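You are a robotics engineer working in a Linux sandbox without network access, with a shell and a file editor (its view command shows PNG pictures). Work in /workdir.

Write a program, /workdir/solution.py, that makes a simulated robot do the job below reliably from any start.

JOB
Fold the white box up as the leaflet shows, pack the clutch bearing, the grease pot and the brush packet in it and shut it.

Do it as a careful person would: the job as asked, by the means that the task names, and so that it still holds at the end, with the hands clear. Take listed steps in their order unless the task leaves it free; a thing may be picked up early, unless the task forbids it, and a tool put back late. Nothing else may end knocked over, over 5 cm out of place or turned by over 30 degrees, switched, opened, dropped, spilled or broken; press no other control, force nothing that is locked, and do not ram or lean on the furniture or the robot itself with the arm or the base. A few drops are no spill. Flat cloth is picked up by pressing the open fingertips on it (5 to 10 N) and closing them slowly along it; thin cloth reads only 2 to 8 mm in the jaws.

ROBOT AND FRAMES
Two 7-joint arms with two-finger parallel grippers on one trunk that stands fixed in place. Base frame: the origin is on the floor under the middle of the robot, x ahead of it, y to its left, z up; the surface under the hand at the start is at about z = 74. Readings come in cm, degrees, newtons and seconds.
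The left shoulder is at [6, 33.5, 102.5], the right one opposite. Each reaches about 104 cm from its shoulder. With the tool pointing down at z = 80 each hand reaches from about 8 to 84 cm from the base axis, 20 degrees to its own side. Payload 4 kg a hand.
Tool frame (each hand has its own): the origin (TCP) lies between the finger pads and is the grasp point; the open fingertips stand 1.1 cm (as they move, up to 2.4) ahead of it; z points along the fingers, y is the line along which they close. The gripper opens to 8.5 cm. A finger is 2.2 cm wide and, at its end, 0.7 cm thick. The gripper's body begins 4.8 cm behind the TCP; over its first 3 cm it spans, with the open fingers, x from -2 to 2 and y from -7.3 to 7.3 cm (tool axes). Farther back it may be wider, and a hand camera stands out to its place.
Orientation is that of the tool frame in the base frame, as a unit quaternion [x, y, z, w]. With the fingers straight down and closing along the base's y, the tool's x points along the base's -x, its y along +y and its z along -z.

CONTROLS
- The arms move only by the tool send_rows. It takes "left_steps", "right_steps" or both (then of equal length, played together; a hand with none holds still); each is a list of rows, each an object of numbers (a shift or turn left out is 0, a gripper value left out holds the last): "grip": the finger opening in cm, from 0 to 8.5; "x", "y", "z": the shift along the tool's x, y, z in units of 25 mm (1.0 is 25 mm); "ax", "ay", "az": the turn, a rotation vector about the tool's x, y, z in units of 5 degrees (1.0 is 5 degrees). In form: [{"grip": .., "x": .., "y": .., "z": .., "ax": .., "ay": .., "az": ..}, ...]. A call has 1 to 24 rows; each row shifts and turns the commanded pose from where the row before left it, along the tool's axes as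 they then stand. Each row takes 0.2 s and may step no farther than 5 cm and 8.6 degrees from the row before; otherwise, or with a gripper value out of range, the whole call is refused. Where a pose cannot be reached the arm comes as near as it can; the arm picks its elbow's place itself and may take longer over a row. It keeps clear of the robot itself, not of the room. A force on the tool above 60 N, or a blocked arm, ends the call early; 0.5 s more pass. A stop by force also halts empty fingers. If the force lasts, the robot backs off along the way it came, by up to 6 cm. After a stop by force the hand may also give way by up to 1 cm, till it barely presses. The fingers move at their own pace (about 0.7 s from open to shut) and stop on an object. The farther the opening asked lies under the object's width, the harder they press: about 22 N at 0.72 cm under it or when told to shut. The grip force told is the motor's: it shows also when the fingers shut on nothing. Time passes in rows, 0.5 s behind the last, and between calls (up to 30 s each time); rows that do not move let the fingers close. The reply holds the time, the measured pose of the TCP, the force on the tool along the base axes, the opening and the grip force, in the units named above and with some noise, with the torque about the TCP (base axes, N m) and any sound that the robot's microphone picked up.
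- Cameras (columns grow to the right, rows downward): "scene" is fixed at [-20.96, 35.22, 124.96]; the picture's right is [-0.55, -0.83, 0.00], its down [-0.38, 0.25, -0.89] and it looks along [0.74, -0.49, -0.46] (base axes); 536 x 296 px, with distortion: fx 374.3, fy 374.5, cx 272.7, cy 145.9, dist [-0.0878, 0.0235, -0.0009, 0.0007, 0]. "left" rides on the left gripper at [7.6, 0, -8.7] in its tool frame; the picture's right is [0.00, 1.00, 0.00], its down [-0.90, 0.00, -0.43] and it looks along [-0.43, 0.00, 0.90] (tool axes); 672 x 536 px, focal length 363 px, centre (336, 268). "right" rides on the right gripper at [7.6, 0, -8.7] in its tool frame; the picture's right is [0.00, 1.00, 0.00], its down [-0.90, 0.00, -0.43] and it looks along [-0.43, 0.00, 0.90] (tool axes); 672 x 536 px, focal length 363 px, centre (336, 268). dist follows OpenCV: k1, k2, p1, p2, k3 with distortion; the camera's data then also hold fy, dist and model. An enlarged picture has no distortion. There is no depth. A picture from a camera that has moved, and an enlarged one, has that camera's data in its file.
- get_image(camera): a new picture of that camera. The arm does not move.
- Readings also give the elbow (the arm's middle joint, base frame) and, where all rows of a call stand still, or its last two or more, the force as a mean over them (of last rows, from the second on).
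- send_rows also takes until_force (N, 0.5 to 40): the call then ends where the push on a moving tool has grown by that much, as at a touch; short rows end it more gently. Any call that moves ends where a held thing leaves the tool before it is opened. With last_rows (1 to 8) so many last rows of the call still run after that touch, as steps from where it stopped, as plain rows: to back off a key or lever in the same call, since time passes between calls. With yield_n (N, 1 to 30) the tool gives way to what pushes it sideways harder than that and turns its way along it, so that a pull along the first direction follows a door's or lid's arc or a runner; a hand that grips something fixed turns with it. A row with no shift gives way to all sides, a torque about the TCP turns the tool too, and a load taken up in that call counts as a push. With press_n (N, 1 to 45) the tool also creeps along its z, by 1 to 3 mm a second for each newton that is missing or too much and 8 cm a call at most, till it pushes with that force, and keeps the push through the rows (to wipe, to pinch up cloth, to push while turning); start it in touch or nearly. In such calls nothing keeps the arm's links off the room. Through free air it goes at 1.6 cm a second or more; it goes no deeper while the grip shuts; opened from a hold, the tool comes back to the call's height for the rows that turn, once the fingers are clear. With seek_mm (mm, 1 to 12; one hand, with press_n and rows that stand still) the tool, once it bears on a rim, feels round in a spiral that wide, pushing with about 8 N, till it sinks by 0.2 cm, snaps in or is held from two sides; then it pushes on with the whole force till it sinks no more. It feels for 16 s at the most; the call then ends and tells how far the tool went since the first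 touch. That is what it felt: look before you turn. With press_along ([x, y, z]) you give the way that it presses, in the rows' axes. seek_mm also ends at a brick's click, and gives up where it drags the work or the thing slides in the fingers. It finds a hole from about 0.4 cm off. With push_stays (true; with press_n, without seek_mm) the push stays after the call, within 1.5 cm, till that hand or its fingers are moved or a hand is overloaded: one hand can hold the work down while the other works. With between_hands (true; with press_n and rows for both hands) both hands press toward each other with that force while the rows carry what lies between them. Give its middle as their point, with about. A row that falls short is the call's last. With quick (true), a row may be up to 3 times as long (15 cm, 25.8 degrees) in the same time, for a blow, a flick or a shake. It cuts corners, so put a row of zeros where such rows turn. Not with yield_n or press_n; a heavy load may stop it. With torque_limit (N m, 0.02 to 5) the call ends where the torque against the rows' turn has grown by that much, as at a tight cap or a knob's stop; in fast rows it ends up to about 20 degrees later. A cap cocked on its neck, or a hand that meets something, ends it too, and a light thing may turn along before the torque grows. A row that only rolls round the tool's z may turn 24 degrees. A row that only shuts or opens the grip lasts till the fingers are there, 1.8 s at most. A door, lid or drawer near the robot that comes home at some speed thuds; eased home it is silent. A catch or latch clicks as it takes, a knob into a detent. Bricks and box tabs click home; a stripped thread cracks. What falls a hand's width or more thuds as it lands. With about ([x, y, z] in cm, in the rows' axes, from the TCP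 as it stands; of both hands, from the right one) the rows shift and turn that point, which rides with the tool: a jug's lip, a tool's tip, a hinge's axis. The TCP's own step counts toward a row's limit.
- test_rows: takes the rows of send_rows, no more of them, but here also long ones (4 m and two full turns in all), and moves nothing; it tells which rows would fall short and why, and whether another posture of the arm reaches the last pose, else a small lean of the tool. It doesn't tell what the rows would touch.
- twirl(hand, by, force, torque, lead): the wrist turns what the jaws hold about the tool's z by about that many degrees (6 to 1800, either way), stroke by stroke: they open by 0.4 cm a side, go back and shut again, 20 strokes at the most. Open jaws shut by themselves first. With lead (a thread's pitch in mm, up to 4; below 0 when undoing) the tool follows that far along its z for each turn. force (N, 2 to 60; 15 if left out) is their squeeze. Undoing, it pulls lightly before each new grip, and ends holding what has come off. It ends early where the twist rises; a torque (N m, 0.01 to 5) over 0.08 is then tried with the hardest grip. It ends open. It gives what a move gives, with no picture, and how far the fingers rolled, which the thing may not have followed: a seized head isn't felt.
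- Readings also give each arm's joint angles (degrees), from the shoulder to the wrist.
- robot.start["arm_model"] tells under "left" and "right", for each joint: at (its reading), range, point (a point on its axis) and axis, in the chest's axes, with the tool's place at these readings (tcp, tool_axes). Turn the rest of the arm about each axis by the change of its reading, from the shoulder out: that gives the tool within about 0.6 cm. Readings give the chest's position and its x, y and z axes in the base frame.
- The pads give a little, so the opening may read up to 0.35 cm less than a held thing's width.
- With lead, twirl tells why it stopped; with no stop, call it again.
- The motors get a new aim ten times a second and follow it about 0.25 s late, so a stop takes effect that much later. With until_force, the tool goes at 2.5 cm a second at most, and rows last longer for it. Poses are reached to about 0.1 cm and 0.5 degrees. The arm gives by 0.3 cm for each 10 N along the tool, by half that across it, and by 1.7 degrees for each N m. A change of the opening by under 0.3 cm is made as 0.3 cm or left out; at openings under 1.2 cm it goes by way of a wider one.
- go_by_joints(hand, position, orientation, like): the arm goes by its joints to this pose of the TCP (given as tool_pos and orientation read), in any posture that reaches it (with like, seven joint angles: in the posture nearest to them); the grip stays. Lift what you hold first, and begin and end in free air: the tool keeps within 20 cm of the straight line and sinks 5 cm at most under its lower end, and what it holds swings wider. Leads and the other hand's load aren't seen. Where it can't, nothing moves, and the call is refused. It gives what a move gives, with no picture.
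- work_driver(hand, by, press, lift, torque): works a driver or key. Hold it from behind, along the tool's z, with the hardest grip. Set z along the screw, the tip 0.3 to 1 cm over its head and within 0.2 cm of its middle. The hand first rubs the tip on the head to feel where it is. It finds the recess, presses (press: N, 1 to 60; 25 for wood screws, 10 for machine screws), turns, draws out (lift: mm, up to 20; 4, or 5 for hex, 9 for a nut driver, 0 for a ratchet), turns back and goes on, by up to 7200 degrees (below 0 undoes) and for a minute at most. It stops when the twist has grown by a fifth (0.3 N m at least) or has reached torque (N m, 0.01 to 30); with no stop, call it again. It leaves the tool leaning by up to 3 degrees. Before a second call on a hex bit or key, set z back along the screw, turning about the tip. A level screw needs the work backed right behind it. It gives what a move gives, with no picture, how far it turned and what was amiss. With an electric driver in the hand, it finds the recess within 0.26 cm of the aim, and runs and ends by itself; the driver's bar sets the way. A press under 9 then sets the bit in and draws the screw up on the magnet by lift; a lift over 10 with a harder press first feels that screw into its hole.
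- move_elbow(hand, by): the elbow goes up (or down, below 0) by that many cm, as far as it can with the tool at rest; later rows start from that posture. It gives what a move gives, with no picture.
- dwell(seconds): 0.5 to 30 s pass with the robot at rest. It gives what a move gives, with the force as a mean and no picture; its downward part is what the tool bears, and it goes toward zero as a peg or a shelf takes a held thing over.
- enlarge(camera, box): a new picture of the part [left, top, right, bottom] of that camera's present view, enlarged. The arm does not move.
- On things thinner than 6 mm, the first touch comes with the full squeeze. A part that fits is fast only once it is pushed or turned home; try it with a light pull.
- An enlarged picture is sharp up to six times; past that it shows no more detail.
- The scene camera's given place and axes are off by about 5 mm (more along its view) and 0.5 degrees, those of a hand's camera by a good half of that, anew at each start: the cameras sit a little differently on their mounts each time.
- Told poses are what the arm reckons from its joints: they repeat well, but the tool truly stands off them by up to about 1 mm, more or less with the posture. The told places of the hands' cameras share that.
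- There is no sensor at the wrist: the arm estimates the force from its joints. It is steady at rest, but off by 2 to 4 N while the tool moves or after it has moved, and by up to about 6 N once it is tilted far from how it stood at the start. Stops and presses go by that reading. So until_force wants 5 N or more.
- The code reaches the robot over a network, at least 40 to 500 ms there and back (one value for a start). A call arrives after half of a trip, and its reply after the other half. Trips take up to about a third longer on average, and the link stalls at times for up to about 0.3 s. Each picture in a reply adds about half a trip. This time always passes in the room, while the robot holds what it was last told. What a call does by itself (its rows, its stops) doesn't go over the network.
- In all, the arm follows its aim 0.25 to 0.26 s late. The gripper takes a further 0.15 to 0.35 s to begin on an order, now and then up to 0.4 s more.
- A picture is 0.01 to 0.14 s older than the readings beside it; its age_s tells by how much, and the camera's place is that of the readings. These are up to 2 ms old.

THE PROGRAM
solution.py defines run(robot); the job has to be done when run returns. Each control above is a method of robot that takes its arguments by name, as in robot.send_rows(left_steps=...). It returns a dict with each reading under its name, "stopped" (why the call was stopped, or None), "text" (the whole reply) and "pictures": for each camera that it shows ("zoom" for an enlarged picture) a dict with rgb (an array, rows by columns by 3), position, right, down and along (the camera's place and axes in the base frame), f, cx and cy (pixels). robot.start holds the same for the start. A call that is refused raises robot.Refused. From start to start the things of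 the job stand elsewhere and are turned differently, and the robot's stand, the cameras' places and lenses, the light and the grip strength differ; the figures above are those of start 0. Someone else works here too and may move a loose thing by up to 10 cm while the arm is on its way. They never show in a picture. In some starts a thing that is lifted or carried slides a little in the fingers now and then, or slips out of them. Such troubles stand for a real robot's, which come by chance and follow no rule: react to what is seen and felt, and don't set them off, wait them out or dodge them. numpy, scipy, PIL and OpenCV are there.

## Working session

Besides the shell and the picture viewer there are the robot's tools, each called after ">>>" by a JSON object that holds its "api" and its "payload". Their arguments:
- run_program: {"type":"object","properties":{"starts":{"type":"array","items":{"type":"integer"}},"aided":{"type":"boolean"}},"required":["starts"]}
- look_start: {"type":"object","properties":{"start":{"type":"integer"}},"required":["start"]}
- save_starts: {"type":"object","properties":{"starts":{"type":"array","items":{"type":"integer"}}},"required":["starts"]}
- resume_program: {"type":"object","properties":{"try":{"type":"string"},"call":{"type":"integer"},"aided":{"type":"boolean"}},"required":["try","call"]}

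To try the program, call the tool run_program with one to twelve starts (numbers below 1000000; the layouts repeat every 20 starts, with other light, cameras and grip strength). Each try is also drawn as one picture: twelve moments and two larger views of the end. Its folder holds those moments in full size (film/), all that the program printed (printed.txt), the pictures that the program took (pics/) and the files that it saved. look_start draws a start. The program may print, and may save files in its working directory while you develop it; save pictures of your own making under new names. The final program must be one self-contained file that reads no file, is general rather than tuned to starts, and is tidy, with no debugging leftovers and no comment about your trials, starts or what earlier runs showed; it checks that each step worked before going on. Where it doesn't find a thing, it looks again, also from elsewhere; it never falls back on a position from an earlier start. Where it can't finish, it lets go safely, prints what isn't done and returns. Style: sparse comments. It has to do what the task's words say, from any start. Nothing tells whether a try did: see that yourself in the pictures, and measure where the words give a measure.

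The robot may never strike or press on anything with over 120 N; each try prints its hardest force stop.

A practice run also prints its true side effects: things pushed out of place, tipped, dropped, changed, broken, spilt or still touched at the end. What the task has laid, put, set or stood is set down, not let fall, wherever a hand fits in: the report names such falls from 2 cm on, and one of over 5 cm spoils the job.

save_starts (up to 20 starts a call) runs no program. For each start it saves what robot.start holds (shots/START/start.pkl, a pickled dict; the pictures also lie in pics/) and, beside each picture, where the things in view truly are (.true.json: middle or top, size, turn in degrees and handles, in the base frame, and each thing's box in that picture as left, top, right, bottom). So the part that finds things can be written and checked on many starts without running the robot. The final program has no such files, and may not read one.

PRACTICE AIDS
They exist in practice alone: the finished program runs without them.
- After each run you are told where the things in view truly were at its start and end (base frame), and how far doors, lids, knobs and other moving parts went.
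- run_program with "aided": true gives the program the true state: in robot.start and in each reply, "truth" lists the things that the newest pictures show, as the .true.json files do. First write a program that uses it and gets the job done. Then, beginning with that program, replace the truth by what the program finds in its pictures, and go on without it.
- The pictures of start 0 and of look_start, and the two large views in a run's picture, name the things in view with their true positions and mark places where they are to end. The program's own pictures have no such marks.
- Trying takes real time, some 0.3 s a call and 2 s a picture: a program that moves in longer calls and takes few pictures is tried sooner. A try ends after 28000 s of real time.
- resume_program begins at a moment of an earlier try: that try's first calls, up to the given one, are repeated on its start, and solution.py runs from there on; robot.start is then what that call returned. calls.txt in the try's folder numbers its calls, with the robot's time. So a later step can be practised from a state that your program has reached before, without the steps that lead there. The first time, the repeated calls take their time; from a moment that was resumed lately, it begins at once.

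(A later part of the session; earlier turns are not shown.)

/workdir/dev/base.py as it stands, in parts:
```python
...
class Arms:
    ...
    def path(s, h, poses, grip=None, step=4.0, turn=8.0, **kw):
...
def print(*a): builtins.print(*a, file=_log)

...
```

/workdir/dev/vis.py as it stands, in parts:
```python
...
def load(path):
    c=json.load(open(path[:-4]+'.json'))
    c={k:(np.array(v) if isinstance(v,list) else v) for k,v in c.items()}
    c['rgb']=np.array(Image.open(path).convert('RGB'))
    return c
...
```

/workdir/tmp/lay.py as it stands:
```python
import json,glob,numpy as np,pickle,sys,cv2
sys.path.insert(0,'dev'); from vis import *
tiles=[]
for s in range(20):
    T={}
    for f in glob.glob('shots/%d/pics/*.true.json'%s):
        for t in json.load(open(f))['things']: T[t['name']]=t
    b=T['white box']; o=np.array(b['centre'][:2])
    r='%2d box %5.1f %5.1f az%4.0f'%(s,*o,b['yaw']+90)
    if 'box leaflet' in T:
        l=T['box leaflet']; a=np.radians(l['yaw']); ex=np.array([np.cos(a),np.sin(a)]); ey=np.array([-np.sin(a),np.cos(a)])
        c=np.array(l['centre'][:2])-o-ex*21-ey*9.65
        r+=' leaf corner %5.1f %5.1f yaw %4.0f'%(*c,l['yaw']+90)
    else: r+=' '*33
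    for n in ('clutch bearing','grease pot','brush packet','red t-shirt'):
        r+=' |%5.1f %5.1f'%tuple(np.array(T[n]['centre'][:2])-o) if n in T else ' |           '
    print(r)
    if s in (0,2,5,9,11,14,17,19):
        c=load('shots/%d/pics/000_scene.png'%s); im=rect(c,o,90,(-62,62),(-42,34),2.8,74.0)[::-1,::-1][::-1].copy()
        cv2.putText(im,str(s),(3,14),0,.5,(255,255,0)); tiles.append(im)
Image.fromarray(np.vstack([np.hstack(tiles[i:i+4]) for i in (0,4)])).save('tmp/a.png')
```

```bash
cd /workdir && ls && cat src/10_motion.py && cat src/30_fold.py
```

```text
dev
pics
runs
shots
solution.py
src
start0
tmp
import numpy as np
from scipy.spatial.transform import Rotation as Rot

A = np.array
X, Y, Z = np.eye(3)
HANDS = ('left', 'right')
FWD = np.diag([1., -1., -1.])


def unit(v):
    v = A(v, float)
    return v / np.linalg.norm(v)


def rot(axis, deg):
    return Rot.from_rotvec(unit(axis) * np.radians(deg)).as_matrix()


def cs(deg):
    return np.cos(np.radians(deg)), np.sin(np.radians(deg))


def tool(az=0, lean=0, toward=X):
    """Fingers down, camera toward azimuth az, the hand leaning toward a level direction."""
    return rot(np.cross(Z, toward), lean) @ rot(Z, az) @ FWD


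def reach(gap):
    """How far the fingertips stand ahead of the TCP."""
    return float(np.interp(gap, [0, 2, 4, 6, 8.5], [2.4, 2.33, 2.13, 1.8, 1.1]))


class Arms:
    """Moves fingertips in a work frame (origin o, axes B) and keeps track of the commanded poses."""

    def __init__(self, robot):
        self.robot, self.last = robot, dict(robot.start)
        self.o, self.B = A([0, 0, 74.]), np.eye(3)
        self.cmd = {h: self.pose(h) for h in HANDS}
        self.gap = {h: min(8.5, self.last[h + '_finger_gap']) for h in HANDS}

    def pose(self, h):
        return A(self.last[h + '_tool_pos'], float), Rot.from_quat(self.last[h + '_orientation']).as_matrix()

    def force(self, h):
        return self.B.T @ A(self.last[h + '_ft_force'], float)

    def tip(self, h):
        p, R = self.pose(h)
        return self.B.T @ (p + R[:, 2] * reach(self.gap[h]) - self.o)

    def world(self, tip, R, gap):
        R = self.B @ R
        return self.o + self.B @ A(tip, float) - R[:, 2] * reach(gap), R

    def send(self, steps, **kw):
        self.last.update(self.robot.send_rows(**{h + '_steps': r for h, r in steps.items()}, **kw))
        if self.last['stopped']:
            self.cmd = {h: self.pose(h) for h in HANDS}
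        return self.last['stopped']

    @staticmethod
    def rows(start, end, gap, step):
        (p0, R0), (p1, R1) = start, end
        rv = Rot.from_matrix(R0.T @ R1).as_rotvec()
        turn = 23 if np.hypot(*rv[:2]) < 1e-4 and np.linalg.norm(p1 - p0) < 1e-4 else 8.4
        n = int(max(1, np.ceil(np.linalg.norm(p1 - p0) / step), np.ceil(np.degrees(np.linalg.norm(rv)) / turn)))
        out = []
        for i in range(n):
            d = (R0 @ Rot.from_rotvec(rv * i / n).as_matrix()).T @ (p1 - p0) / n / 2.5
            out.append(dict(zip(('x', 'y', 'z', 'ax', 'ay', 'az', 'grip'), map(float, [*d, *np.degrees(rv) / n / 5, gap]))))
        return out

    def plan(self, h, way):
        """way: (tip, R[, step[, gap]]) in the work frame; step and gap hold for the points that follow."""
        rows, step = [], 4.8
        for tip, R, *more in way:
            step = more[0] if more else step
            self.gap[h] = more[1] if len(more) > 1 else self.gap[h]
            end = self.world(tip, R, self.gap[h])
            rows += self.rows(self.cmd[h], end, self.gap[h], step)
            self.cmd[h] = end
        return rows

    def move(self, ways, loaded=False, **kw):
        steps = {h: self.plan(h, way) for h, way in ways.items()}
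        n = max(map(len, steps.values()))
        for i in range(0, n, 24):
            if self.send({h: (r + [{}] * n)[i:min(n, i + 24)] for h, r in steps.items()}, **kw):
                if not kw: dbg('  ! stopped', self.last['stopped'])
                return
        for h in ways:
            err = np.linalg.norm(self.pose(h)[0] - self.cmd[h][0])
            if not loaded and err > 0.3:
                dbg('  ! off', h, round(err, 2), self.last[h + '_joint angles'], self.last['text'].split('time:')[0])
                self.cmd[h] = self.pose(h)

    def go(self, h, *way, **kw):
        self.move({h: way}, **kw)

    def shift(self, h, d, n):
        d = self.pose(h)[1].T @ self.B @ A(d, float) / 2.5 / n
        return [dict(zip('xyz', map(float, d)))] * n

    def press(self, h, newtons, along, rows, **kw):
        along = self.pose(h)[1].T @ self.B @ unit(along)
        self.send({h: rows}, press_n=newtons, press_along=[float(x) for x in along], **kw)

    def free(self, h, d):
        """Backs a pressing hand off; in free air its true pose is its commanded one."""
        self.send({h: self.shift(h, d, 3) + [{}]})
        self.cmd[h] = self.pose(h)

    def wait(self, seconds):
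        self.last.update(self.robot.dwell(seconds=seconds))

    def swing(self, h, tip, az, gap=0):
        """A way to an upright pose that turns the wrist round the side that its joint allows."""
        p0, R0 = self.cmd[h]
        R0 = self.B.T @ R0
        t0 = self.B.T @ (p0 - self.o) + R0[:, 2] * reach(gap)
        yaw = np.degrees(np.arctan2(self.B[1, 0], self.B[0, 0]))
        low = (-215 if h == 'left' else -145) - yaw
        a0, a1 = [(a - low) % 360 + low for a in (np.degrees(np.arctan2(R0[1, 0], R0[0, 0])), az)]
        n = int(abs(a1 - a0) // 100) + 1
        return [(t0 + (A(tip) - t0) * k / n, tool(a0 + (a1 - a0) * k / n), 4.8, gap) for k in range(1, n + 1)]

SIDE_V, END_U, WALL, CARD = 7.7, 8.15, 4.17, 0.25
HAND_AT = {1: 'left', -1: 'right'}


def hold(a, h, at, R, newtons=42):
    top = A([*at, 7.])
    a.go(h, (top, R, 4.8, 0), ([*at, 0.9], R, 3))
    a.press(h, newtons, -Z, [{}] * 3, push_stays=True)
    f = a.force(h) * [1, 1, 0]
    a.press(h, newtons, -Z, a.shift(h, f / 22, 2), push_stays=True)


def lift_edge(a, h, hinge, out, length, az, upto=80, preload=1.7, shrink=0):
    """Raises a flat panel by pushing a fingertip against its edge along the edge's arc."""
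    R = tool(az, -3, out)
    half = finger_reach(tool(az), out, True)
    at = lambda r, z: A([*hinge, z]) + out * (r + half)
    a.go(h, (at(length + .7, 7), R, 4.8, 0), (at(length + .7, .7), R, 3))
    a.go(h, (at(length + .7, -.8), R, .15), until_force=6)
    z0 = a.tip(h)[2]
    a.go(h, (at(length - preload, z0), R, .4), loaded=True); dbg('   z0 %.2f in' % z0, a.tip(h), a.force(h))
    way, deg, rise = [], 0, .14
    while deg < upto:
        deg = min(upto, deg + np.degrees(rise / length))
        rise = min(.36, rise * 1.09)
        c, s = cs(deg)
        r = length - preload * min(1, 1.2 - deg / 100) - shrink * (deg / upto) ** 2
        way.append((at(r * c, z0 + (r + length) / 2 * s), R, 1))
    a.go(h, *way, loaded=True)
    return z0


def behind(hinge, out, r, deg, R, step=1.):
    """The shut fingertip against the outer face of a panel that stands at this angle, r from its crease."""
    c, s = cs(deg)
    n = out * s - Z * c
    return A([*hinge, CARD / 2]) + r * (out * c + Z * s) + n * (CARD / 2 + finger_reach(R, -n)), R, step


def fold_side(a, s, upto=152):
    h, out, hinge = HAND_AT[s], s * Y, (0, s * SIDE_V)
    at = lambda r, z: A([*hinge, z]) + out * r
    lift_edge(a, h, hinge, out, WALL, 0, upto=70, preload=2.0); say(a, 'arc', 'both', 'LS RS')
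    if truth(a)[HAND_AT[s] + ' side']['now'] < 20: raise SystemExit
    R = tool(0, 20, out)
    a.go(h, (at(3.8, 6), tool(), 2), (at(6.3, 3), R), (at(5.3, .6), R)); say(a, 'rel', h, 'LS RS')
    way = [behind(hinge, out, 3.1, d, R) for d in np.linspace(80, upto, 8)]
    a.go(h, (at(2.6, .8), R, .8), *way, loaded=True); say(a, 'over', h)
    a.wait(20); say(a, 'over', h)
    a.go(h, *way[-2::-2], (at(3, 3.5), R, 1.5), (at(4, 8), R, 4.8)); say(a, 'rel', h)


def finger_reach(R, d, pads=False):
    """How far the shut fingers' ends stand out from their middle along d."""
    x, y, z = R.T @ d
    return max(1.1 * abs(x) + .75 * abs(y), 0 if pads else .7 * abs(x) + 1.3 * abs(y) - .9 * z)


def fold_ear(a, s, e, side_deg, upto=150):
    h = HAND_AT[s]
    c, sn = cs(side_deg)
    up, inward = A([0, s * c, sn]), A([0, -s * sn, c])
    root = A([e * 7.85, s * SIDE_V, CARD / 2]) + up * 1.9
    R = tool(0, 90 - side_deg + 3, s * Y)
    way = []
    for deg in np.arange(-15, upto + 1, 15):
        c, sn = cs(deg)
        along, ahead = e * X * c + inward * sn, -e * X * sn + inward * c
        way.append((root + along * 3.3 - ahead * (CARD / 2 + finger_reach(R, ahead)), R, 1.5))
    a.go(h, (way[0][0] * [1, 1, 0] + [0, s * 1.5, 7.5], R, 4.8), *way, loaded=True); say(a, 'ear', h)
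    a.wait(2)
    back = way[-4][0]
    a.go(h, *way[-2:-6:-1], (way[-5][0] + up * 5, R, 3)); say(a, 'rel', h)


def park(a, h, az=0):
    s = 1 if h == 'left' else -1
    t = a.tip(h)
    return a.swing(h, [-4, s * 17, 13], az)


def roll_pose(wall, roll, r, lean, gap=None):
    """The far fingertip on the inner wall, r from its crease; with no gap given, the near one behind the front wall."""
    e = lambda deg: A([-cs(deg)[0], 0, cs(deg)[1]])
    R = tool(90, lean, -X)
    far, back, n = R[:, 1], -R[:, 2], e(wall + roll - 90)
    stand = max(-n @ (far * y + back * b) for y, b in ((0, 0), (.75, 0), (1.2, .65)))
    foot = A([-END_U, 0, CARD / 2])
    p = foot + 4.25 * e(wall) + .65 * e(wall + min(90, roll * .85)) + r * e(wall + roll) + (stand + CARD / 2) * n
    if gap is None:
        gap = (CARD / 2 - (p - foot) @ e(wall - 90)) / -(far @ e(wall - 90))
    return p - far * gap / 2, R, 1, gap


def raise_front(a):
    """One fingertip lifts the edge a little by friction; the other ducks under it and carries it up."""
    h, gap, long = "right", 2.6, 8.93
    edge = lambda r, deg: A([-END_U - r * cs(deg)[0], 0, r * cs(deg)[1]])
    turn = lambda yaw, roll, lean: rot(Z, yaw) @ tool(0, lean, -X) @ rot(X, roll)
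    first, second = A([1.1, 1.65, 0]), A([1.1, -1.65, -1.5])
    at = lambda p, R, on, step=1: (p - (R @ on) * [1, 0, 1] - .25 * Y, R, step, gap)
    R = turn(9, 0, -3)
    a.go(h, at(edge(long + 1, 0) + 6 * Z, R, first, 4.8), at(edge(long + 1, 0) + .7 * Z, R, first, 3))
    a.go(h, at(edge(long + 1, 0) - .8 * Z, R, first, .15), until_force=6)
    z0 = (a.tip(h) + R @ first)[2] * Z
    for w in (at(edge(long - .9, 0) + z0, R, first, .4), at(edge(long - .9, 15) + z0, R, first, .3), at(edge(long - .8, 15) + z0, turn(9, -25, 20), first),
              at(edge(long - .7, 15) + z0, turn(0, -25, 20), first), at(edge(long - .6, 15) + z0, turn(-9, -25, 20), second),
              *[at(edge(long - .4, d), turn(-9, -25, 20), second) for d in (22, 30, 45, 60, 75, 90)]):
        a.go(h, w, loaded=True); say(a, 'lift', h, 'FW WT IW')
    a.go(h, at(A([-15, 0, 7.5]), turn(0, 0, 10), second, 2), at(A([-18.5, 0, 6]), tool(), first * X, 3)); say(a, 'rel', h, 'FW WT IW LS RS LFE RFE')


def fold_front(a):
    h = 'right'
    at = lambda u, z: A([u, 0, z])
    raise_front(a)
    if truth(a)['front wall']['now'] < 25: return
    a.go(h, (at(-19, 6), tool(90), 3, 3.6), (at(-20.6, 2.2), tool(90, 15, -X), 3))
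    for w in ((40, 0, 2.3), (55, 0, 2.3), (70, 0, 2.3), (90, 0, 2.3), (92, 25, 2.3), (92, 50, 2.3), (92, 70, 2.3), (92, 90, 2.3), (90, 105, 2.3)):
        a.go(h, roll_pose(*w, 15, 3.6), loaded=True); say(a, 'up %.2f' % a.last[h + '_finger_gap'], h, 'FW WT IW LS RS LFE RFE')
    roll_front(a)


def roll_front(a):
    h = 'right'
    at = lambda u, z: A([u, 0, z])
    a.go(h, (at(-9, 11), tool(90), 3, 4.4), (at(-15, 10), tool(90, 15, -X)), roll_pose(45, 45, 2.7, 15, 4.4))
    for w in ((66, 60, 2.7, 15, 4.4), (76, 70, 2.7, 15, 4.4), (80, 82, 2.7, 15, 4.4), (82, 95, 2.7, 15, 4.4), (83, 110, 2.7, 15, 4.4),
              (85, 120, 2.8, 15), (88, 125, 3.5, 10), (89, 140, 3.5, 5), (90, 152, 3.4, 0), (90, 165, 3.1, 0), (90, 180, 2.8, 0), (90, 184, 2.8, 0, .5)):
        for _ in range(3):
            a.go(h, *[roll_pose(*w)] * 3, loaded=True)
            if not a.last['stopped']: break
        say(a, 'roll %.2f %.2f %.0f' % (a.gap[h], a.last[h + '_finger_gap'], a.last[h + '_grasp_force']), h, 'FW WT IW LS RS LFE RFE')
        if abs(a.force(h)[2]) > 30: break
    dbg(a.last['text'])
    snap(a, at=(-6, 0, 3), r=13)
    R = tool(90)
    a.go(h, (a.tip(h), R, 1, 3), loaded=True)
    a.go(h, (at(-7.83, 9), R, 3)); say(a, 'rel', h)
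    snap(a, at=(-6, 0, 3), r=13)


def fold_up(a, h, hinge, out, length, az, upto, lean=20, seconds=0, only=None):
    at = lambda r, z: A([*hinge, z]) + out * r
    lift_edge(a, h, hinge, out, length, az, upto=72, preload=2.0); say(a, 'arc', 'both', only)
    R = tool(az, lean, out)
    a.go(h, (at(length - .3, length + 1.8), tool(az), 2), (at(length + 2, 3), R), (at(length + 1.2, .6 * lean / 20 + .05 * (20 - lean) / 5), R)); say(a, 'rel', h, only)
    way = [behind(hinge, out, length - 1, d, R) for d in np.linspace(60, upto, 9)]
    a.go(h, (at(length - .4, .7), R, .8), *way, loaded=True); say(a, 'over', h, only)
    if seconds:
        a.wait(seconds)
    a.go(h, *way[-2::-2], (at(length, 3.5), R, 1.5), (at(length, 8), R, 4.8)); say(a, 'rel', h, only)


def lid_pose(wall, lid, r, R, v=0):
    """The shut fingertip on the lid's outside, r from its crease."""
    e = lambda deg: A([cs(deg)[0], 0, cs(deg)[1]])
    n = e(wall + lid - 90)
    return A([END_U, v, CARD / 2]) + 4.2 * e(wall) + r * e(wall + lid) + n * (CARD / 2 + finger_reach(R, -n)), R, 1.5


def shut(a):
    only = 'BW lid LLW RLW LF LBE RBE FW WT'
    R = tool(90, 35, -Y)
    grip = A([-7.83, -2, 2.0])
    a.go('right', *a.swing('right', grip + [0, -5, 8], 90, 3), (grip - 6 * R[:, 2], R), (grip, R, 2))
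    a.go('right', (grip, R, 2, 0), loaded=True); say(a, 'grip %.2f' % a.last['right_finger_gap'], 'right', only)
    h, R = 'left', tool(0, 20, X)
    foot, grip = A([END_U, 0, CARD / 2]), A([19, 7.2, 1.2])
    a.go(h, *a.swing(h, grip + [2, 0, 8], 0, 2.5), (grip - 5 * R[:, 2], R), (grip, R, 2))
    a.go(h, (grip, R, 2, 0), loaded=True); say(a, 'grip %.2f' % a.last['left_finger_gap'], h, only)
    for d in (20, 44, 66):
        way = [(foot + rot(-Y, k) @ (grip - foot), rot(-Y, k) @ R, 1) for k in np.linspace(d - 22, d, 6)[1:]]
        a.go(h, *way, loaded=True); say(a, 'lift', 'both', only)
    a.wait(3)
    a.go(h, (*way[-1], 2.5), loaded=True); say(a, 'open', h, only)
    p, R, _ = way[-1]
    a.go(h, (p - 6 * R[:, 2], R, 2), ([20, 16, 17], tool(), 4, 0)); say(a, 'rel', h, only)
    snap(a, at=(8, 0, 4), r=22)
    R = tool(-90, 15, X)
    a.go(h, ([30, 12, 12], tool(-45)), ([30, 0, 4], R))
    end = lambda d: (foot + 19.45 * A([cs(d)[0], 0, cs(d)[1]]) + .9 * X + 2.5 * R[:, 2], R, 2)
    a.go(h, *[end(d) for d in (18, 26, 34, 42, 50)], loaded=True); say(a, 'up', h, only)
    a.go(h, *[end(d) for d in (58, 66, 74)], lid_pose(88, 0, 12.7, R), loaded=True); say(a, 'up', h, only)
    R = tool(-90)
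    for lid in (15, 30, 45, 55):
        a.go(h, lid_pose(90, lid, 12.3, R), loaded=True); say(a, 'over', 'both', only)
    snap(a, at=(0, 0, 4), r=18)
    R2 = tool(90, 35, -Y); grip = A([-7.83, -2, 2.0])
    a.go('right', (grip, R2, 2, 2.5), loaded=True)
    a.go('right', (grip - 6 * R2[:, 2], R2, 2), ([-13, -8, 8], R2, 3, 0), ([-11, -2, 2], R2), ([-9.1, -2, 2], R2, 1))
    for lid in (65, 72, 78, 82, 86, 89, 91):
        a.go(h, lid_pose(90, lid, 12.3, R), loaded=True); say(a, 'down', 'both', only)
    a.wait(5)
    a.go(h, ([-4, 0, 14], R, 1)); say(a, 'rel', 'both', only)
    a.go('right', ([-12, -2, 2], R2, 1), ([-12, -12, 12], R2, 4)); say(a, 'rel', 'both', only)
    snap(a, at=(0, 0, 4), r=16)
```

```bash
cd /workdir && cat src/90_dev.py dev/e1.py dev/e2.py dev/log.sh dev/vis.py dev/sheet.py; python3 tmp/lay.py
```

```text
import builtins
_log = open('log.txt', 'w', buffering=1)
np.set_printoptions(precision=2, suppress=True, linewidth=200)
def dbg(*a): builtins.print(*a, file=_log)
def truth(a): return {t['name'].replace('white box ', ''): t for t in a.last.get('truth', [])}
def angles(a):
    T = truth(a); b = T.get('white box')
    ab = lambda n: ''.join(w[0] for w in n.split()).upper() if ' ' in n else n
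    return ' '.join('%s=%.0f' % (ab(n), t['now']) for n, t in sorted(T.items()) if 'now' in t and abs(t['now']) > 1.5) + (' box%s%.0f%s' % (np.round(a.B.T @ (A(b['centre']) - a.o), 1)[:2], b['yaw'], ' t%d' % b['tilt'] if b['tilt'] else '') if b else '')
def boxtruth(a):
    b = truth(a)['white box']
    a.o = A([*b['centre'][:2], 74.0]); a.B = rot(Z, b['yaw'] + 90)
def say(a, tag, h='', only=None):
    f = lambda v, k: '[' + ' '.join('%.*f' % (k, x) for x in v) + ']'
    s = angles(a)
    if only: s = ' '.join(w for w in s.split('box')[0].split() if w.split('=')[0] in only.split()) + (' box' + s.split('box')[1] if 'box' in s else '')
    snd = [l for l in a.last['text'].split('\n') if any(w in l for w in ('sound', 'click', 'thud', 'crack'))]
    dbg('%.0f' % a.last['time'], tag, ' '.join('%s%s F%s' % (k[0].upper(), f(a.tip(k), 1), f(a.force(k), 0)) for k in (HANDS if h == 'both' else (h,) if h else ())), s, *snd)
def snap(a, cam='scene', at=(0, 0, 2), r=20):
    if cam != 'scene':
        a.last.update(a.robot.get_image(camera=cam)); return
    if not hasattr(a, 'sc'):
        a.sc = a.robot.start['pictures'].get('scene') or a.robot.get_image(camera='scene')['pictures']['scene']
    c = a.sc
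    d = a.o + a.B @ A(at, float) - c['position']
    z = d @ c['along']; x = c['cx'] + c['f'] * (d @ c['right']) / z; y = c['cy'] + c['f'] * (d @ c['down']) / z
    w = c['f'] * r / z; H, W = c['rgb'].shape[:2]
    keep = a.last.get('truth', [])
    a.last.update(a.robot.enlarge(camera='scene', box=[int(max(0, x - w)), int(max(0, y - w * .65)), int(min(W, x + w)), int(min(H, y + w * .55))]))
def run(robot):
    a = Arms(robot); boxtruth(a)
    a.move({h: park(a, h) for h in HANDS})
    hold(a, 'left', (0, 3), tool(0, 15, Y)); say(a, 'hold', 'left')
    fold_side(a, -1)
    a.free('left', 3 * Z)
    a.go('left', ([0, 4, 9], tool(0, 15, Y)), *a.swing('left', [0, 16, 9], 0)[-1:])
    hold(a, 'right', (0, -2.5), tool(0, 12, -Y)); say(a, 'hold', 'right')
    boxtruth(a)
    fold_side(a, 1)
    boxtruth(a)
    fold_ear(a, 1, -1, 86); fold_ear(a, 1, 1, 86)
    a.go('left', *park(a, 'left'))
    a.free('right', 3 * Z)
    a.go('right', ([0, -3, 9], tool(0, 12, -Y)), ([-6, -14, 9], tool()))
    hold(a, 'left', (0, 2.5), tool(0, 12, Y)); say(a, 'hold', 'left')
    boxtruth(a)
    fold_ear(a, -1, 1, 86); fold_ear(a, -1, -1, 86)
    a.free('left', 3 * Z)
    a.move({'left': [([3, 1, 9], tool(0, 12, Y)), ([4, 0, 9], tool(45, 30, X + Y))], 'right': a.swing('right', [-17, -2, 9], 0)})
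    hold(a, 'left', (3.5, 0), tool(45, 30, X + Y)); say(a, 'hold', 'left')
    boxtruth(a)
    fold_front(a)
def run(robot):
    a = Arms(robot); a.o = A([33.1, 2.8, 74]); a.B = rot(Z, -1.8); a.gap = dict(left=0, right=0)
    a.sc = __import__('pickle').load(open('/workdir/shots/14/start.pkl', 'rb'))['pictures']['scene']
    shut(a)
#!/bin/bash
d=$(ls -d /workdir/runs/* | sort -t/ -k4 -n | tail -1)
cat $d/log.txt 2>/dev/null || cat $(find $d -name log.txt)
import json, numpy as np, cv2
from PIL import Image
def load(path):
    c=json.load(open(path[:-4]+'.json'))
    c={k:(np.array(v) if isinstance(v,list) else v) for k,v in c.items()}
    c['rgb']=np.array(Image.open(path).convert('RGB'))
    return c
def proj(c,P):
    d=np.asarray(P,float)-c['position']
    z=d@c['along']; x=d@c['right']/z; y=d@c['down']/z
    if 'dist' in c:
        k1,k2,p1,p2,k3=c['dist']; r=x*x+y*y; g=1+k1*r+k2*r*r+k3*r**3
        x,y=x*g+2*p1*x*y+p2*(r+2*x*x), y*g+p1*(r+2*y*y)+2*p2*x*y
    return np.stack([c['cx']+c['f']*x,c['cy']+c.get('fy',c['f'])*y],-1)
def rect(c,o,yaw,ur,vr,s,z=74.27):
    a=np.radians(yaw); U=np.array([np.cos(a),np.sin(a),0]); V=np.array([-np.sin(a),np.cos(a),0])
    u=np.arange(ur[0],ur[1],1/s); v=np.arange(vr[1],vr[0],-1/s)
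    P=np.array([o[0],o[1],z])+u[None,:,None]*U+v[:,None,None]*V
    q=proj(c,P).astype(np.float32)-0.5
    return cv2.remap(c['rgb'],q[...,0],q[...,1],cv2.INTER_CUBIC)
import sys,glob
from PIL import Image, ImageDraw
run=sorted(glob.glob('/workdir/runs/%s*'%sys.argv[1]))[-1] if sys.argv[1]!='last' else sorted(glob.glob('/workdir/runs/*'),key=lambda p:int(p.split('/')[-1].split('_')[0]))[-1]
pat=sys.argv[2] if len(sys.argv)>2 else 'zoom'
fs=[f for f in sorted(glob.glob(run+'/pics/*.png')) if any(p in f.split('/')[-1] for p in pat.split(',')) and not f.split('/')[-1].startswith('000')]
if len(sys.argv)>3: fs=eval('fs['+sys.argv[3]+']') if ':' in sys.argv[3] else [fs[int(i)] for i in sys.argv[3].split(',')]
n=len(fs); cols=int(sys.argv[4]) if len(sys.argv)>4 else (2 if n<=4 else 3 if n<=9 else 4)
w=min(672,1400//cols); ims=[]
for f in fs:
    im=Image.open(f).convert('RGB')
    if 'left' in f or 'right' in f: im=im.rotate(180)
    im=im.resize((w,int(im.height*w/im.width)),Image.LANCZOS); ImageDraw.Draw(im).text((3,3),f.split('/')[-1],fill=(255,0,0)); ims.append(im)
rows=[ims[i:i+cols] for i in range(0,n,cols)]
H=sum(max(i.height for i in r) for r in rows)
W=Image.new('RGB',(w*cols,H)); y=0
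for r in rows:
    for k,im in enumerate(r): W.paste(im,(k*w,y))
    y+=max(i.height for i in r)
W.save('/workdir/tmp/a.png'); print(run,n,W.size)
 0 box  38.1  -9.7 az  19 leaf corner  10.7 -16.5 yaw    4 | -5.5  17.0 |  0.7  24.0 | 10.1  24.3 | 21.0  52.6
 1 box  43.5 -15.5 az   4 leaf corner  17.2 -14.6 yaw   -1 | -5.9  20.3 |  2.7  23.0 | 12.3  18.7 | 20.6  53.4
 2 box  50.9   1.6 az -13                                  | -8.8  22.1 |  0.2  18.3 | 11.0  17.9 | 18.2  51.3
 3 box  39.9 -20.8 az  12                                  | -7.3  25.3 |  3.5  22.9 | 10.7  22.2 | 19.2  53.7
 4 box  43.9 -13.9 az  -3 leaf corner  12.9 -18.4 yaw    1 | -5.7  21.1 |  1.6  20.5 |  9.6  23.7 | 20.2  51.9
 5 box  50.3  -0.1 az  21                                  | -7.8  24.5 |  1.9  21.7 | 11.8  23.0 |           
 6 box  47.5 -25.3 az   7 leaf corner  10.5 -12.0 yaw    2 | -9.6  24.9 | -0.2  23.2 |  8.6  27.7 |           
 7 box  47.4  -0.3 az  -1                                  | -8.6  20.8 | -1.1  20.0 |  7.4  25.2 |           
 8 box  42.1 -10.0 az  31                                  | -8.8  21.1 | -0.8  24.5 |  6.1  23.5 | 17.0  52.9
 9 box  44.1 -13.1 az -12                                  | -6.5  22.3 |  1.6  15.6 | 10.3  15.6 | 20.0  51.0
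10 box  36.8 -16.1 az  25 leaf corner  13.3 -14.2 yaw   -3 | -3.2  24.8 |  3.8  22.1 | 10.5  23.9 | 22.3  54.0
11 box  41.9 -14.4 az   3 leaf corner   7.9 -13.7 yaw   11 | -9.9  21.5 | -0.9  25.3 |  8.5  22.0 |           
12 box  50.3  -3.6 az -18                                  | -7.4  18.9 |  0.5  19.5 |  7.7  16.3 |           
13 box  37.2 -10.8 az  -5                                  | -3.2  24.0 |  7.2  18.8 | 15.2  25.8 | 21.9  53.7
14 box  46.1   0.1 az  -2                                  | -8.0  23.6 |  0.4  22.2 | 11.0  21.7 | 18.0  52.8
15 box  40.6 -13.5 az  19                                  | -2.5  22.8 |  5.0  19.5 | 12.2  20.9 |           
16 box  37.0 -25.9 az  12 leaf corner  13.7 -11.4 yaw   -1 | -4.2  27.5 |  3.6  28.6 | 12.7  28.3 |           
17 box  41.7  -8.6 az   6                                  |            | -1.0  16.1 |  6.9  19.9 | 17.4  51.5
18 box  40.5  -6.1 az  -9                                  | -6.9  22.3 |  0.3  21.0 |  9.5  22.7 | 18.6  54.0
19 box  46.3 -14.6 az  14                                  | -7.6  21.6 |  0.4  17.2 |  7.4  20.3 | 17.8  52.6
```

View /workdir/start0/pics/000_scene.png

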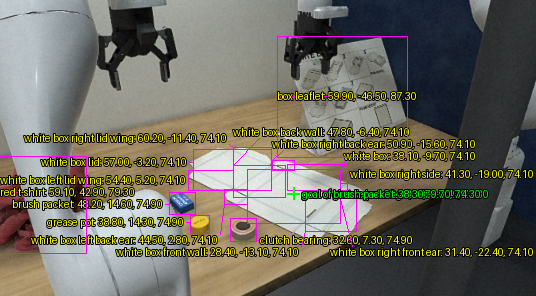

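```bash
cd /workdir && ls runs tmp; cat runs/026_start14/log.txt | tail -30; cat runs/027_start14/log.txt | cut -c1-220
```

```text
runs:
002_start0
003_start0
004_start4
005_start4
006_start4
007_start4
008_start4
009_start4
010_start4
011_start4
012_start14
013_start14
014_start14
015_start0
015_start14
015_start4
016_start14
017_start14
018_start14
019_start14
020_start14
021_start14
022_start14
023_start14
024_start14
025_start14
026_start14
027_start14

tmp:
a.png
b.png
lay.py
ls.py
scenes0.png
scenes1.png
   z0 0.03 in [ 20.06 -10.91   0.05] [ -1.72 -18.56   5.2 ]
252 arc L[20.1 2.5 0.2] F[-9 7 41] R[20.1 -9.4 2.9] F[-2 -9 5] RLW=55 box[0. 0.]-92
254 rel R[20.0 -11.8 0.6] F[0 -3 0] RLW=24 box[0. 0.]-92
258 over R[20.1 -5.4 1.7] F[-1 -6 3] RLW=142 box[0. 0.]-92
260 rel R[19.9 -10.6 8.0] F[-0 -1 -1] RLW=64 box[0. 0.]-92
  ! off right 0.66 [5.8, 47.0, -15.9, 97.7, -13.9, 30.9, -6.4] 
right lid wing 150 0 0.2 max 144.3 144.3 [-0.43 -5.52  1.2 ] [-0.43 -5.52  1.2 ] set 36.8 36.2
  ! off right 0.65 [6.6, 48.1, -16.1, 97.6, -14.3, 29.4, -6.5] 
right lid wing 150 3 1 max 155.7 156.9 [ 1.68 -5.75  3.2 ] [ 1.97 -5.44  3.  ] set 90.1 90.1
right lid wing 150 3 0.2 max 144.3 144.3 [-0.64 -5.12  2.4 ] [-1.13 -5.34  2.4 ] set 90.1 90.1
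right lid wing 150 15 1 max 144.6 144.3 [-1.59 -3.55  0.7 ] [-0.01 -2.8   1.2 ] set 90.1 90.1
right lid wing 170 0 1 max 160.9 160.9 [ 0.06 -5.2   3.8 ] [ 0.06 -5.2   3.8 ] set 92.0 92.0
right lid wing 170 5 1 max 161.1 161.3 [-0.94 -5.13  2.4 ] [-0.75 -4.93  2.  ] set 96.3 96.3
   z0 -0.02 in [20.05 10.92 -0.01] [-1.65 19.97  5.  ]
372 arc L[20.0 9.3 2.9] F[0 10 2] R[20.1 -2.4 0.3] F[-8 -8 41] LLW=56 box[0. 0.]-91
374 rel L[19.9 11.8 0.6] F[1 2 -1] LLW=24 box[0. 0.]-91
377 over L[20.0 4.9 1.1] F[0 4 4] LLW=160 box[0. 0.]-91
386 rel L[19.9 10.6 8.0] F[2 1 -1] LLW=94 box[0. 0.]-91
   z0 -0.03 in [31.31  0.05  0.58] [21.03 -3.47  0.3 ]
407 arc L[29.3 0.0 2.8] F[1 2 -2] R[17.2 0.4 0.3] F[-10 -7 40] LF=25 box[0. 0.]-91
409 rel L[32.5 0.0 0.3] F[0 1 -0] LF=25 box[0. 0.]-91
412 over L[25.3 0.0 0.6] F[2 1 3] LF=172 box[0. 0.]-91
421 rel L[31.3 0.0 7.9] F[1 2 -1] LF=101 box[0. 0.]-92
lid flap 175 15 1 max 171.6 172.0 [1.53 2.05 3.5 ] [1.73 2.16 3.8 ] set 103.6 103.6
lid flap 182 5 1 max 172.0 172.0 [-0.05  1.5   5.1 ] [-0.06  1.6   5.3 ] set 103.6 103.6
467 end  FW=89 IW=96 LBE=80 LLW=94 LF=104 RBE=82 RLW=96 RS=89 WT=82 box[-0.2 -0.1]-92
  ! off right 6.3 [1.2, 34.2, -45.0, 144.9, 7.6, -11.6, 44.3] 
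  ! stopped stopped in row 4 (right hand): the force on the tool passed its limit at 78 N (the readings are from after the stop); the commanded pose is now the measured one
473 grip 0.00 R[-7.5 -3.2 5.1] F[-1 -3 4] FW=89 LLW=94 LF=104 RBE=82 RLW=96 WT=94 box[0.1 0.9]-92
479 grip 0.33 L[19.1 7.2 1.2] F[0 3 -0] FW=89 LBE=80 LLW=90 LF=104 RLW=96 WT=94 box[0.2 0.6]-94
480 lift L[18.0 7.2 5.0] F[2 3 -1] R[-7.7 -3.2 5.1] F[-2 -4 5] BW=9 FW=90 LBE=80 LLW=91 lid=8 LF=104 RLW=96 WT=94 box[0.1 0.5]-93 t3
482 lift L[15.1 7.2 8.4] F[1 1 -0] R[-7.6 -3.2 5.0] F[-0 -2 -1] BW=14 FW=89 LBE=80 LLW=90 lid=23 LF=104 RLW=96 WT=95 box[-0.8 -0. ]-92 t6
485 lift L[11.5 7.2 10.5] F[1 1 0] R[-7.6 -3.2 5.0] F[1 -2 0] BW=12 FW=89 LBE=80 LLW=89 lid=37 LF=104 RBE=81 WT=95 box[-2.8 -0.1]-91 t10
490 open L[11.4 7.1 10.5] F[2 0 0] FW=89 LBE=80 LLW=89 lid=12 RBE=81 WT=95 box[-6.  -0.7]-90
494 rel L[19.8 15.9 17.0] F[0 1 0] FW=89 LBE=80 LLW=89 LF=103 RBE=81 WT=95 box[-6.  -0.7]-90
501 up L[20.8 -0.0 12.6] F[0 1 -2] FW=89 LBE=80 lid=12 LF=103 RBE=81 WT=95 box[-6.  -0.7]-90
503 up L[9.8 0.0 17.0] F[-1 1 -1] FW=89 LBE=80 LLW=89 LF=103 RBE=81 WT=95 box[-6.  -0.7]-90
504 over L[6.0 0.1 16.5] F[-0 1 -0] R[-7.6 -3.2 5.0] F[1 -2 -1] FW=89 LBE=80 LLW=89 lid=12 RBE=81 WT=95 box[-6.  -0.7]-90
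506 over L[2.6 0.0 15.3] F[-0 0 -0] R[-7.6 -3.2 5.0] F[1 -2 -0] FW=89 LBE=80 LLW=89 lid=12 RBE=81 WT=95 box[-6.  -0.7]-90
507 over L[-0.2 0.1 13.4] F[1 0 -2] R[-7.6 -3.2 5.0] F[1 -2 -1] FW=89 LBE=80 LLW=89 lid=12 RBE=81 WT=95 box[-6.  -0.7]-90
508 over L[-1.7 0.1 11.8] F[1 2 -1] R[-7.6 -3.2 5.0] F[1 -2 -0] FW=89 LBE=80 LLW=89 lid=12 RBE=81 WT=95 box[-6.  -0.7]-90
  ! off right 3.1 [-10.9, 77.8, -85.2, 145.3, -63.6, -55.0, 122.5] 
512 down L[-2.6 -0.0 10.1] F[6 1 2] R[-7.9 -3.6 4.2] F[-5 -2 -4] FW=89 LBE=80 LLW=89 lid=12 RBE=81 WT=95 box[-6.  -0.7]-90
513 down L[-3.0 -0.1 8.8] F[9 2 4] R[-7.9 -3.5 4.2] F[-8 -3 -5] FW=89 LBE=80 LLW=89 lid=12 RBE=81 WT=95 box[-6.  -0.7]-90
514 down L[-3.2 -0.2 7.6] F[12 3 7] R[-7.8 -3.4 4.3] F[-12 -4 -8] FW=89 LBE=80 LLW=89 lid=12 RBE=81 WT=95 box[-6.  -0.7]-90
515 down L[-4.1 0.1 6.2] F[1 1 -1] R[-7.7 -3.5 4.3] F[-1 -3 -0] FW=89 LBE=80 LLW=89 lid=12 RBE=81 WT=95 box[-6.  -0.7]-90
515 down L[-4.2 0.0 5.6] F[1 2 5] R[-7.7 -3.5 4.2] F[-1 -4 -5] FW=89 LBE=80 LLW=89 lid=12 RBE=81 WT=95 box[-6.  -0.7]-90
516 down L[-4.1 -0.1 4.9] F[2 2 3] R[-7.7 -3.4 4.3] F[-1 -3 -1] FW=89 LBE=80 LLW=89 lid=12 RBE=81 WT=95 box[-6.  -0.7]-90
517 down L[-4.1 0.1 4.4] F[1 5 3] R[-7.7 -3.5 4.3] F[-3 -6 -4] FW=89 LBE=80 LLW=89 lid=12 RBE=81 WT=95 box[-6.  -0.7]-90
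  ! off left 3.27 [62.5, 25.3, 8.6, 110.2, 3.1, 51.8, 35.2] 
525 rel L[-4.4 2.0 11.2] F[-0 10 -52] R[-7.3 -3.4 6.4] F[-2 -13 50] FW=89 LBE=80 LLW=89 lid=12 RBE=81 WT=95 box[-6.  -0.7]-90
  ! off right 11.46 [-10.2, 76.1, -88.1, 146.2, -64.4, -56.2, 120.5] 
527 rel L[-4.6 2.2 10.8] F[-2 14 -50] R[-7.8 -3.1 6.0] F[1 -16 49] FW=89 LBE=80 LLW=89 lid=12 RBE=81 WT=95 box[-6.  -0.7]-90
```

```bash
cd /workdir && ls runs/002*/pics runs/003*/pics 2>/dev/null | head -40; python3 - <<'E'
import json
t=json.load(open('/workdir/shots/14/pics/000_scene.true.json')) if __import__('os').path.exists('/workdir/shots/14/pics/000_scene.true.json') else None
import glob; print(glob.glob('/workdir/shots/14/**',recursive=True))
if t:
    for x in (t if isinstance(t,list) else t['things']): print(json.dumps(x)[:420])
E
```

```text
runs/002_start0/pics:
000_left.json
000_left.png
000_right.json
000_right.png
000_scene.json
000_scene.png
002_right.json
002_right.png
004_right.json
004_right.png
006_zoom.json
006_zoom.png
007_zoom.json
007_zoom.png
010_right.json
010_right.png
012_right.json
012_right.png

runs/003_start0/pics:
000_left.json
000_left.png
000_right.json
000_right.png
000_scene.json
000_scene.png
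002_right.json
002_right.png
003_zoom.json
003_zoom.png
004_zoom.json
004_zoom.png
005_zoom.json
005_zoom.png
006_zoom.json
006_zoom.png
007_zoom.json
007_zoom.png
009_zoom.json
['/workdir/shots/14/', '/workdir/shots/14/start.pkl', '/workdir/shots/14/pics', '/workdir/shots/14/pics/000_scene.png', '/workdir/shots/14/pics/000_left.json', '/workdir/shots/14/pics/000_left.png', '/workdir/shots/14/pics/000_scene.json', '/workdir/shots/14/pics/000_scene.true.json', '/workdir/shots/14/pics/000_right.true.json', '/workdir/shots/14/pics/000_right.png', '/workdir/shots/14/pics/000_left.true.json', '/workdir/shots/14/pics/000_right.json']
{"name": "white box", "centre": [46.1, 0.1, 74.1], "size": [15.3, 16.3, 0.3], "yaw": -92.0, "tilt": 0, "foot_top_z": [74.0, 74.3], "box": [235, 135, 299, 190]}
{"name": "clutch bearing", "centre": [38.1, 23.7, 74.9], "size": [5.2, 5.2, 1.8], "yaw": -54.0, "tilt": 0, "foot_top_z": [74.0, 75.8], "box": [199, 202, 219, 221]}
{"name": "white box inside", "top": [46.3, 0.1, 74.3], "size": [12.6, 12.6], "yaw": -92.0}
{"name": "grease pot", "centre": [46.5, 22.3, 74.9], "size": [4.0, 4.0, 1.8], "yaw": 89.0, "tilt": 0, "foot_top_z": [74.0, 75.8], "box": [196, 180, 210, 195]}
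{"name": "brush packet", "centre": [57.1, 21.8, 74.9], "size": [5.5, 3.4, 1.8], "yaw": 11.0, "tilt": 0, "foot_top_z": [74.0, 75.8], "box": [183, 153, 202, 172]}
{"name": "white box right side", "centre": [45.8, -9.7, 74.1], "moves": "turns", "axis": [-1.0, 0.03, 0.0], "pivot": [45.9, -7.6, 74.1], "now": 0.0, "shut_open": [90.0, 0.0], "box": [276, 132, 309, 170]}
{"name": "white box right front ear", "centre": [35.4, -9.4, 74.1], "handles": [[33.4, -8.9, 74.1]], "moves": "turns", "axis": [0.03, 1.0, 0.0], "pivot": [38.0, -9.5, 74.1], "now": -0.0, "shut_open": [90.0, 0.0], "box": [299, 165, 315, 182]}
{"name": "red t-shirt", "centre": [64.1, 52.9, 79.3], "corners": [[60.3, 64.3, 75.5], [56.2, 44.1, 85.7], [73.7, 42.7, 76.2], [72.6, 64.7, 74.4]], "top_z": 90.1, "own_corners": [[73.6, 50.2, 74.2], [68.7, 52.0, 74.1], [73.9, 61.1, 75.3], [71.9, 57.7, 74.4]], "lies_open": 0.11, "neck": [61.6, 52.7, 83.3], "box": [53, 146, 121, 214]}
{"name": "white box right back ear", "centre": [56.0, -10.0, 74.1], "handles": [[57.8, -9.6, 74.1]], "moves": "turns", "axis": [-0.03, -1.0, 0.0], "pivot": [53.6, -10.0, 74.1], "now": 0.0, "shut_open": [90.0, 0.0], "box": [270, 124, 286, 135]}
{"name": "white box left side", "centre": [46.4, 9.8, 74.1], "moves": "turns", "axis": [1.0, -0.03, 0.0], "pivot": [46.3, 7.7, 74.1], "now": 0.0, "shut_open": [90.0, 0.0], "box": [225, 152, 256, 195]}
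{"name": "white box left back ear", "centre": [56.6, 9.5, 74.1], "handles": [[58.3, 8.6, 74.1]], "moves": "turns", "axis": [-0.03, -1.0, 0.0], "pivot": [54.2, 9.7, 74.1], "now": 0.0, "shut_open": [90.0, 0.0], "box": [221, 142, 235, 157]}
{"name": "white box front wall", "centre": [35.8, 0.4, 74.1], "moves": "turns", "axis": [0.03, 1.0, 0.0], "pivot": [37.9, 0.3, 74.1], "now": -0.0, "shut_open": [90.0, 0.0], "box": [257, 170, 307, 201]}
{"name": "white box wall top", "centre": [33.4, 0.4, 74.1], "moves": "turns", "axis": [0.03, 1.0, 0.0], "pivot": [33.8, 0.4, 74.1], "now": 0.0, "shut_open": [90.0, 0.0], "box": [264, 181, 306, 202]}
{"name": "white box back wall", "centre": [56.4, -0.2, 74.1], "moves": "turns", "axis": [-0.03, -1.0, 0.0], "pivot": [54.3, -0.2, 74.1], "now": -0.0, "shut_open": [90.0, 0.0], "box": [231, 127, 275, 151]}
{"name": "white box left front ear", "centre": [35.9, 10.1, 74.1], "handles": [[33.9, 9.3, 74.1]], "moves": "turns", "axis": [0.03, 1.0, 0.0], "pivot": [38.6, 10.1, 74.1], "now": -0.0, "shut_open": [90.0, 0.0], "box": [244, 189, 263, 207]}
{"name": "white box inner wall", "centre": [31.0, 0.5, 74.1], "handles": [[29.7, 0.5, 74.1]], "moves": "turns", "axis": [0.03, 1.0, 0.0], "pivot": [33.1, 0.4, 74.1], "now": 0.0, "shut_open": [90.0, 0.0], "box": [265, 182, 312, 212]}
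```

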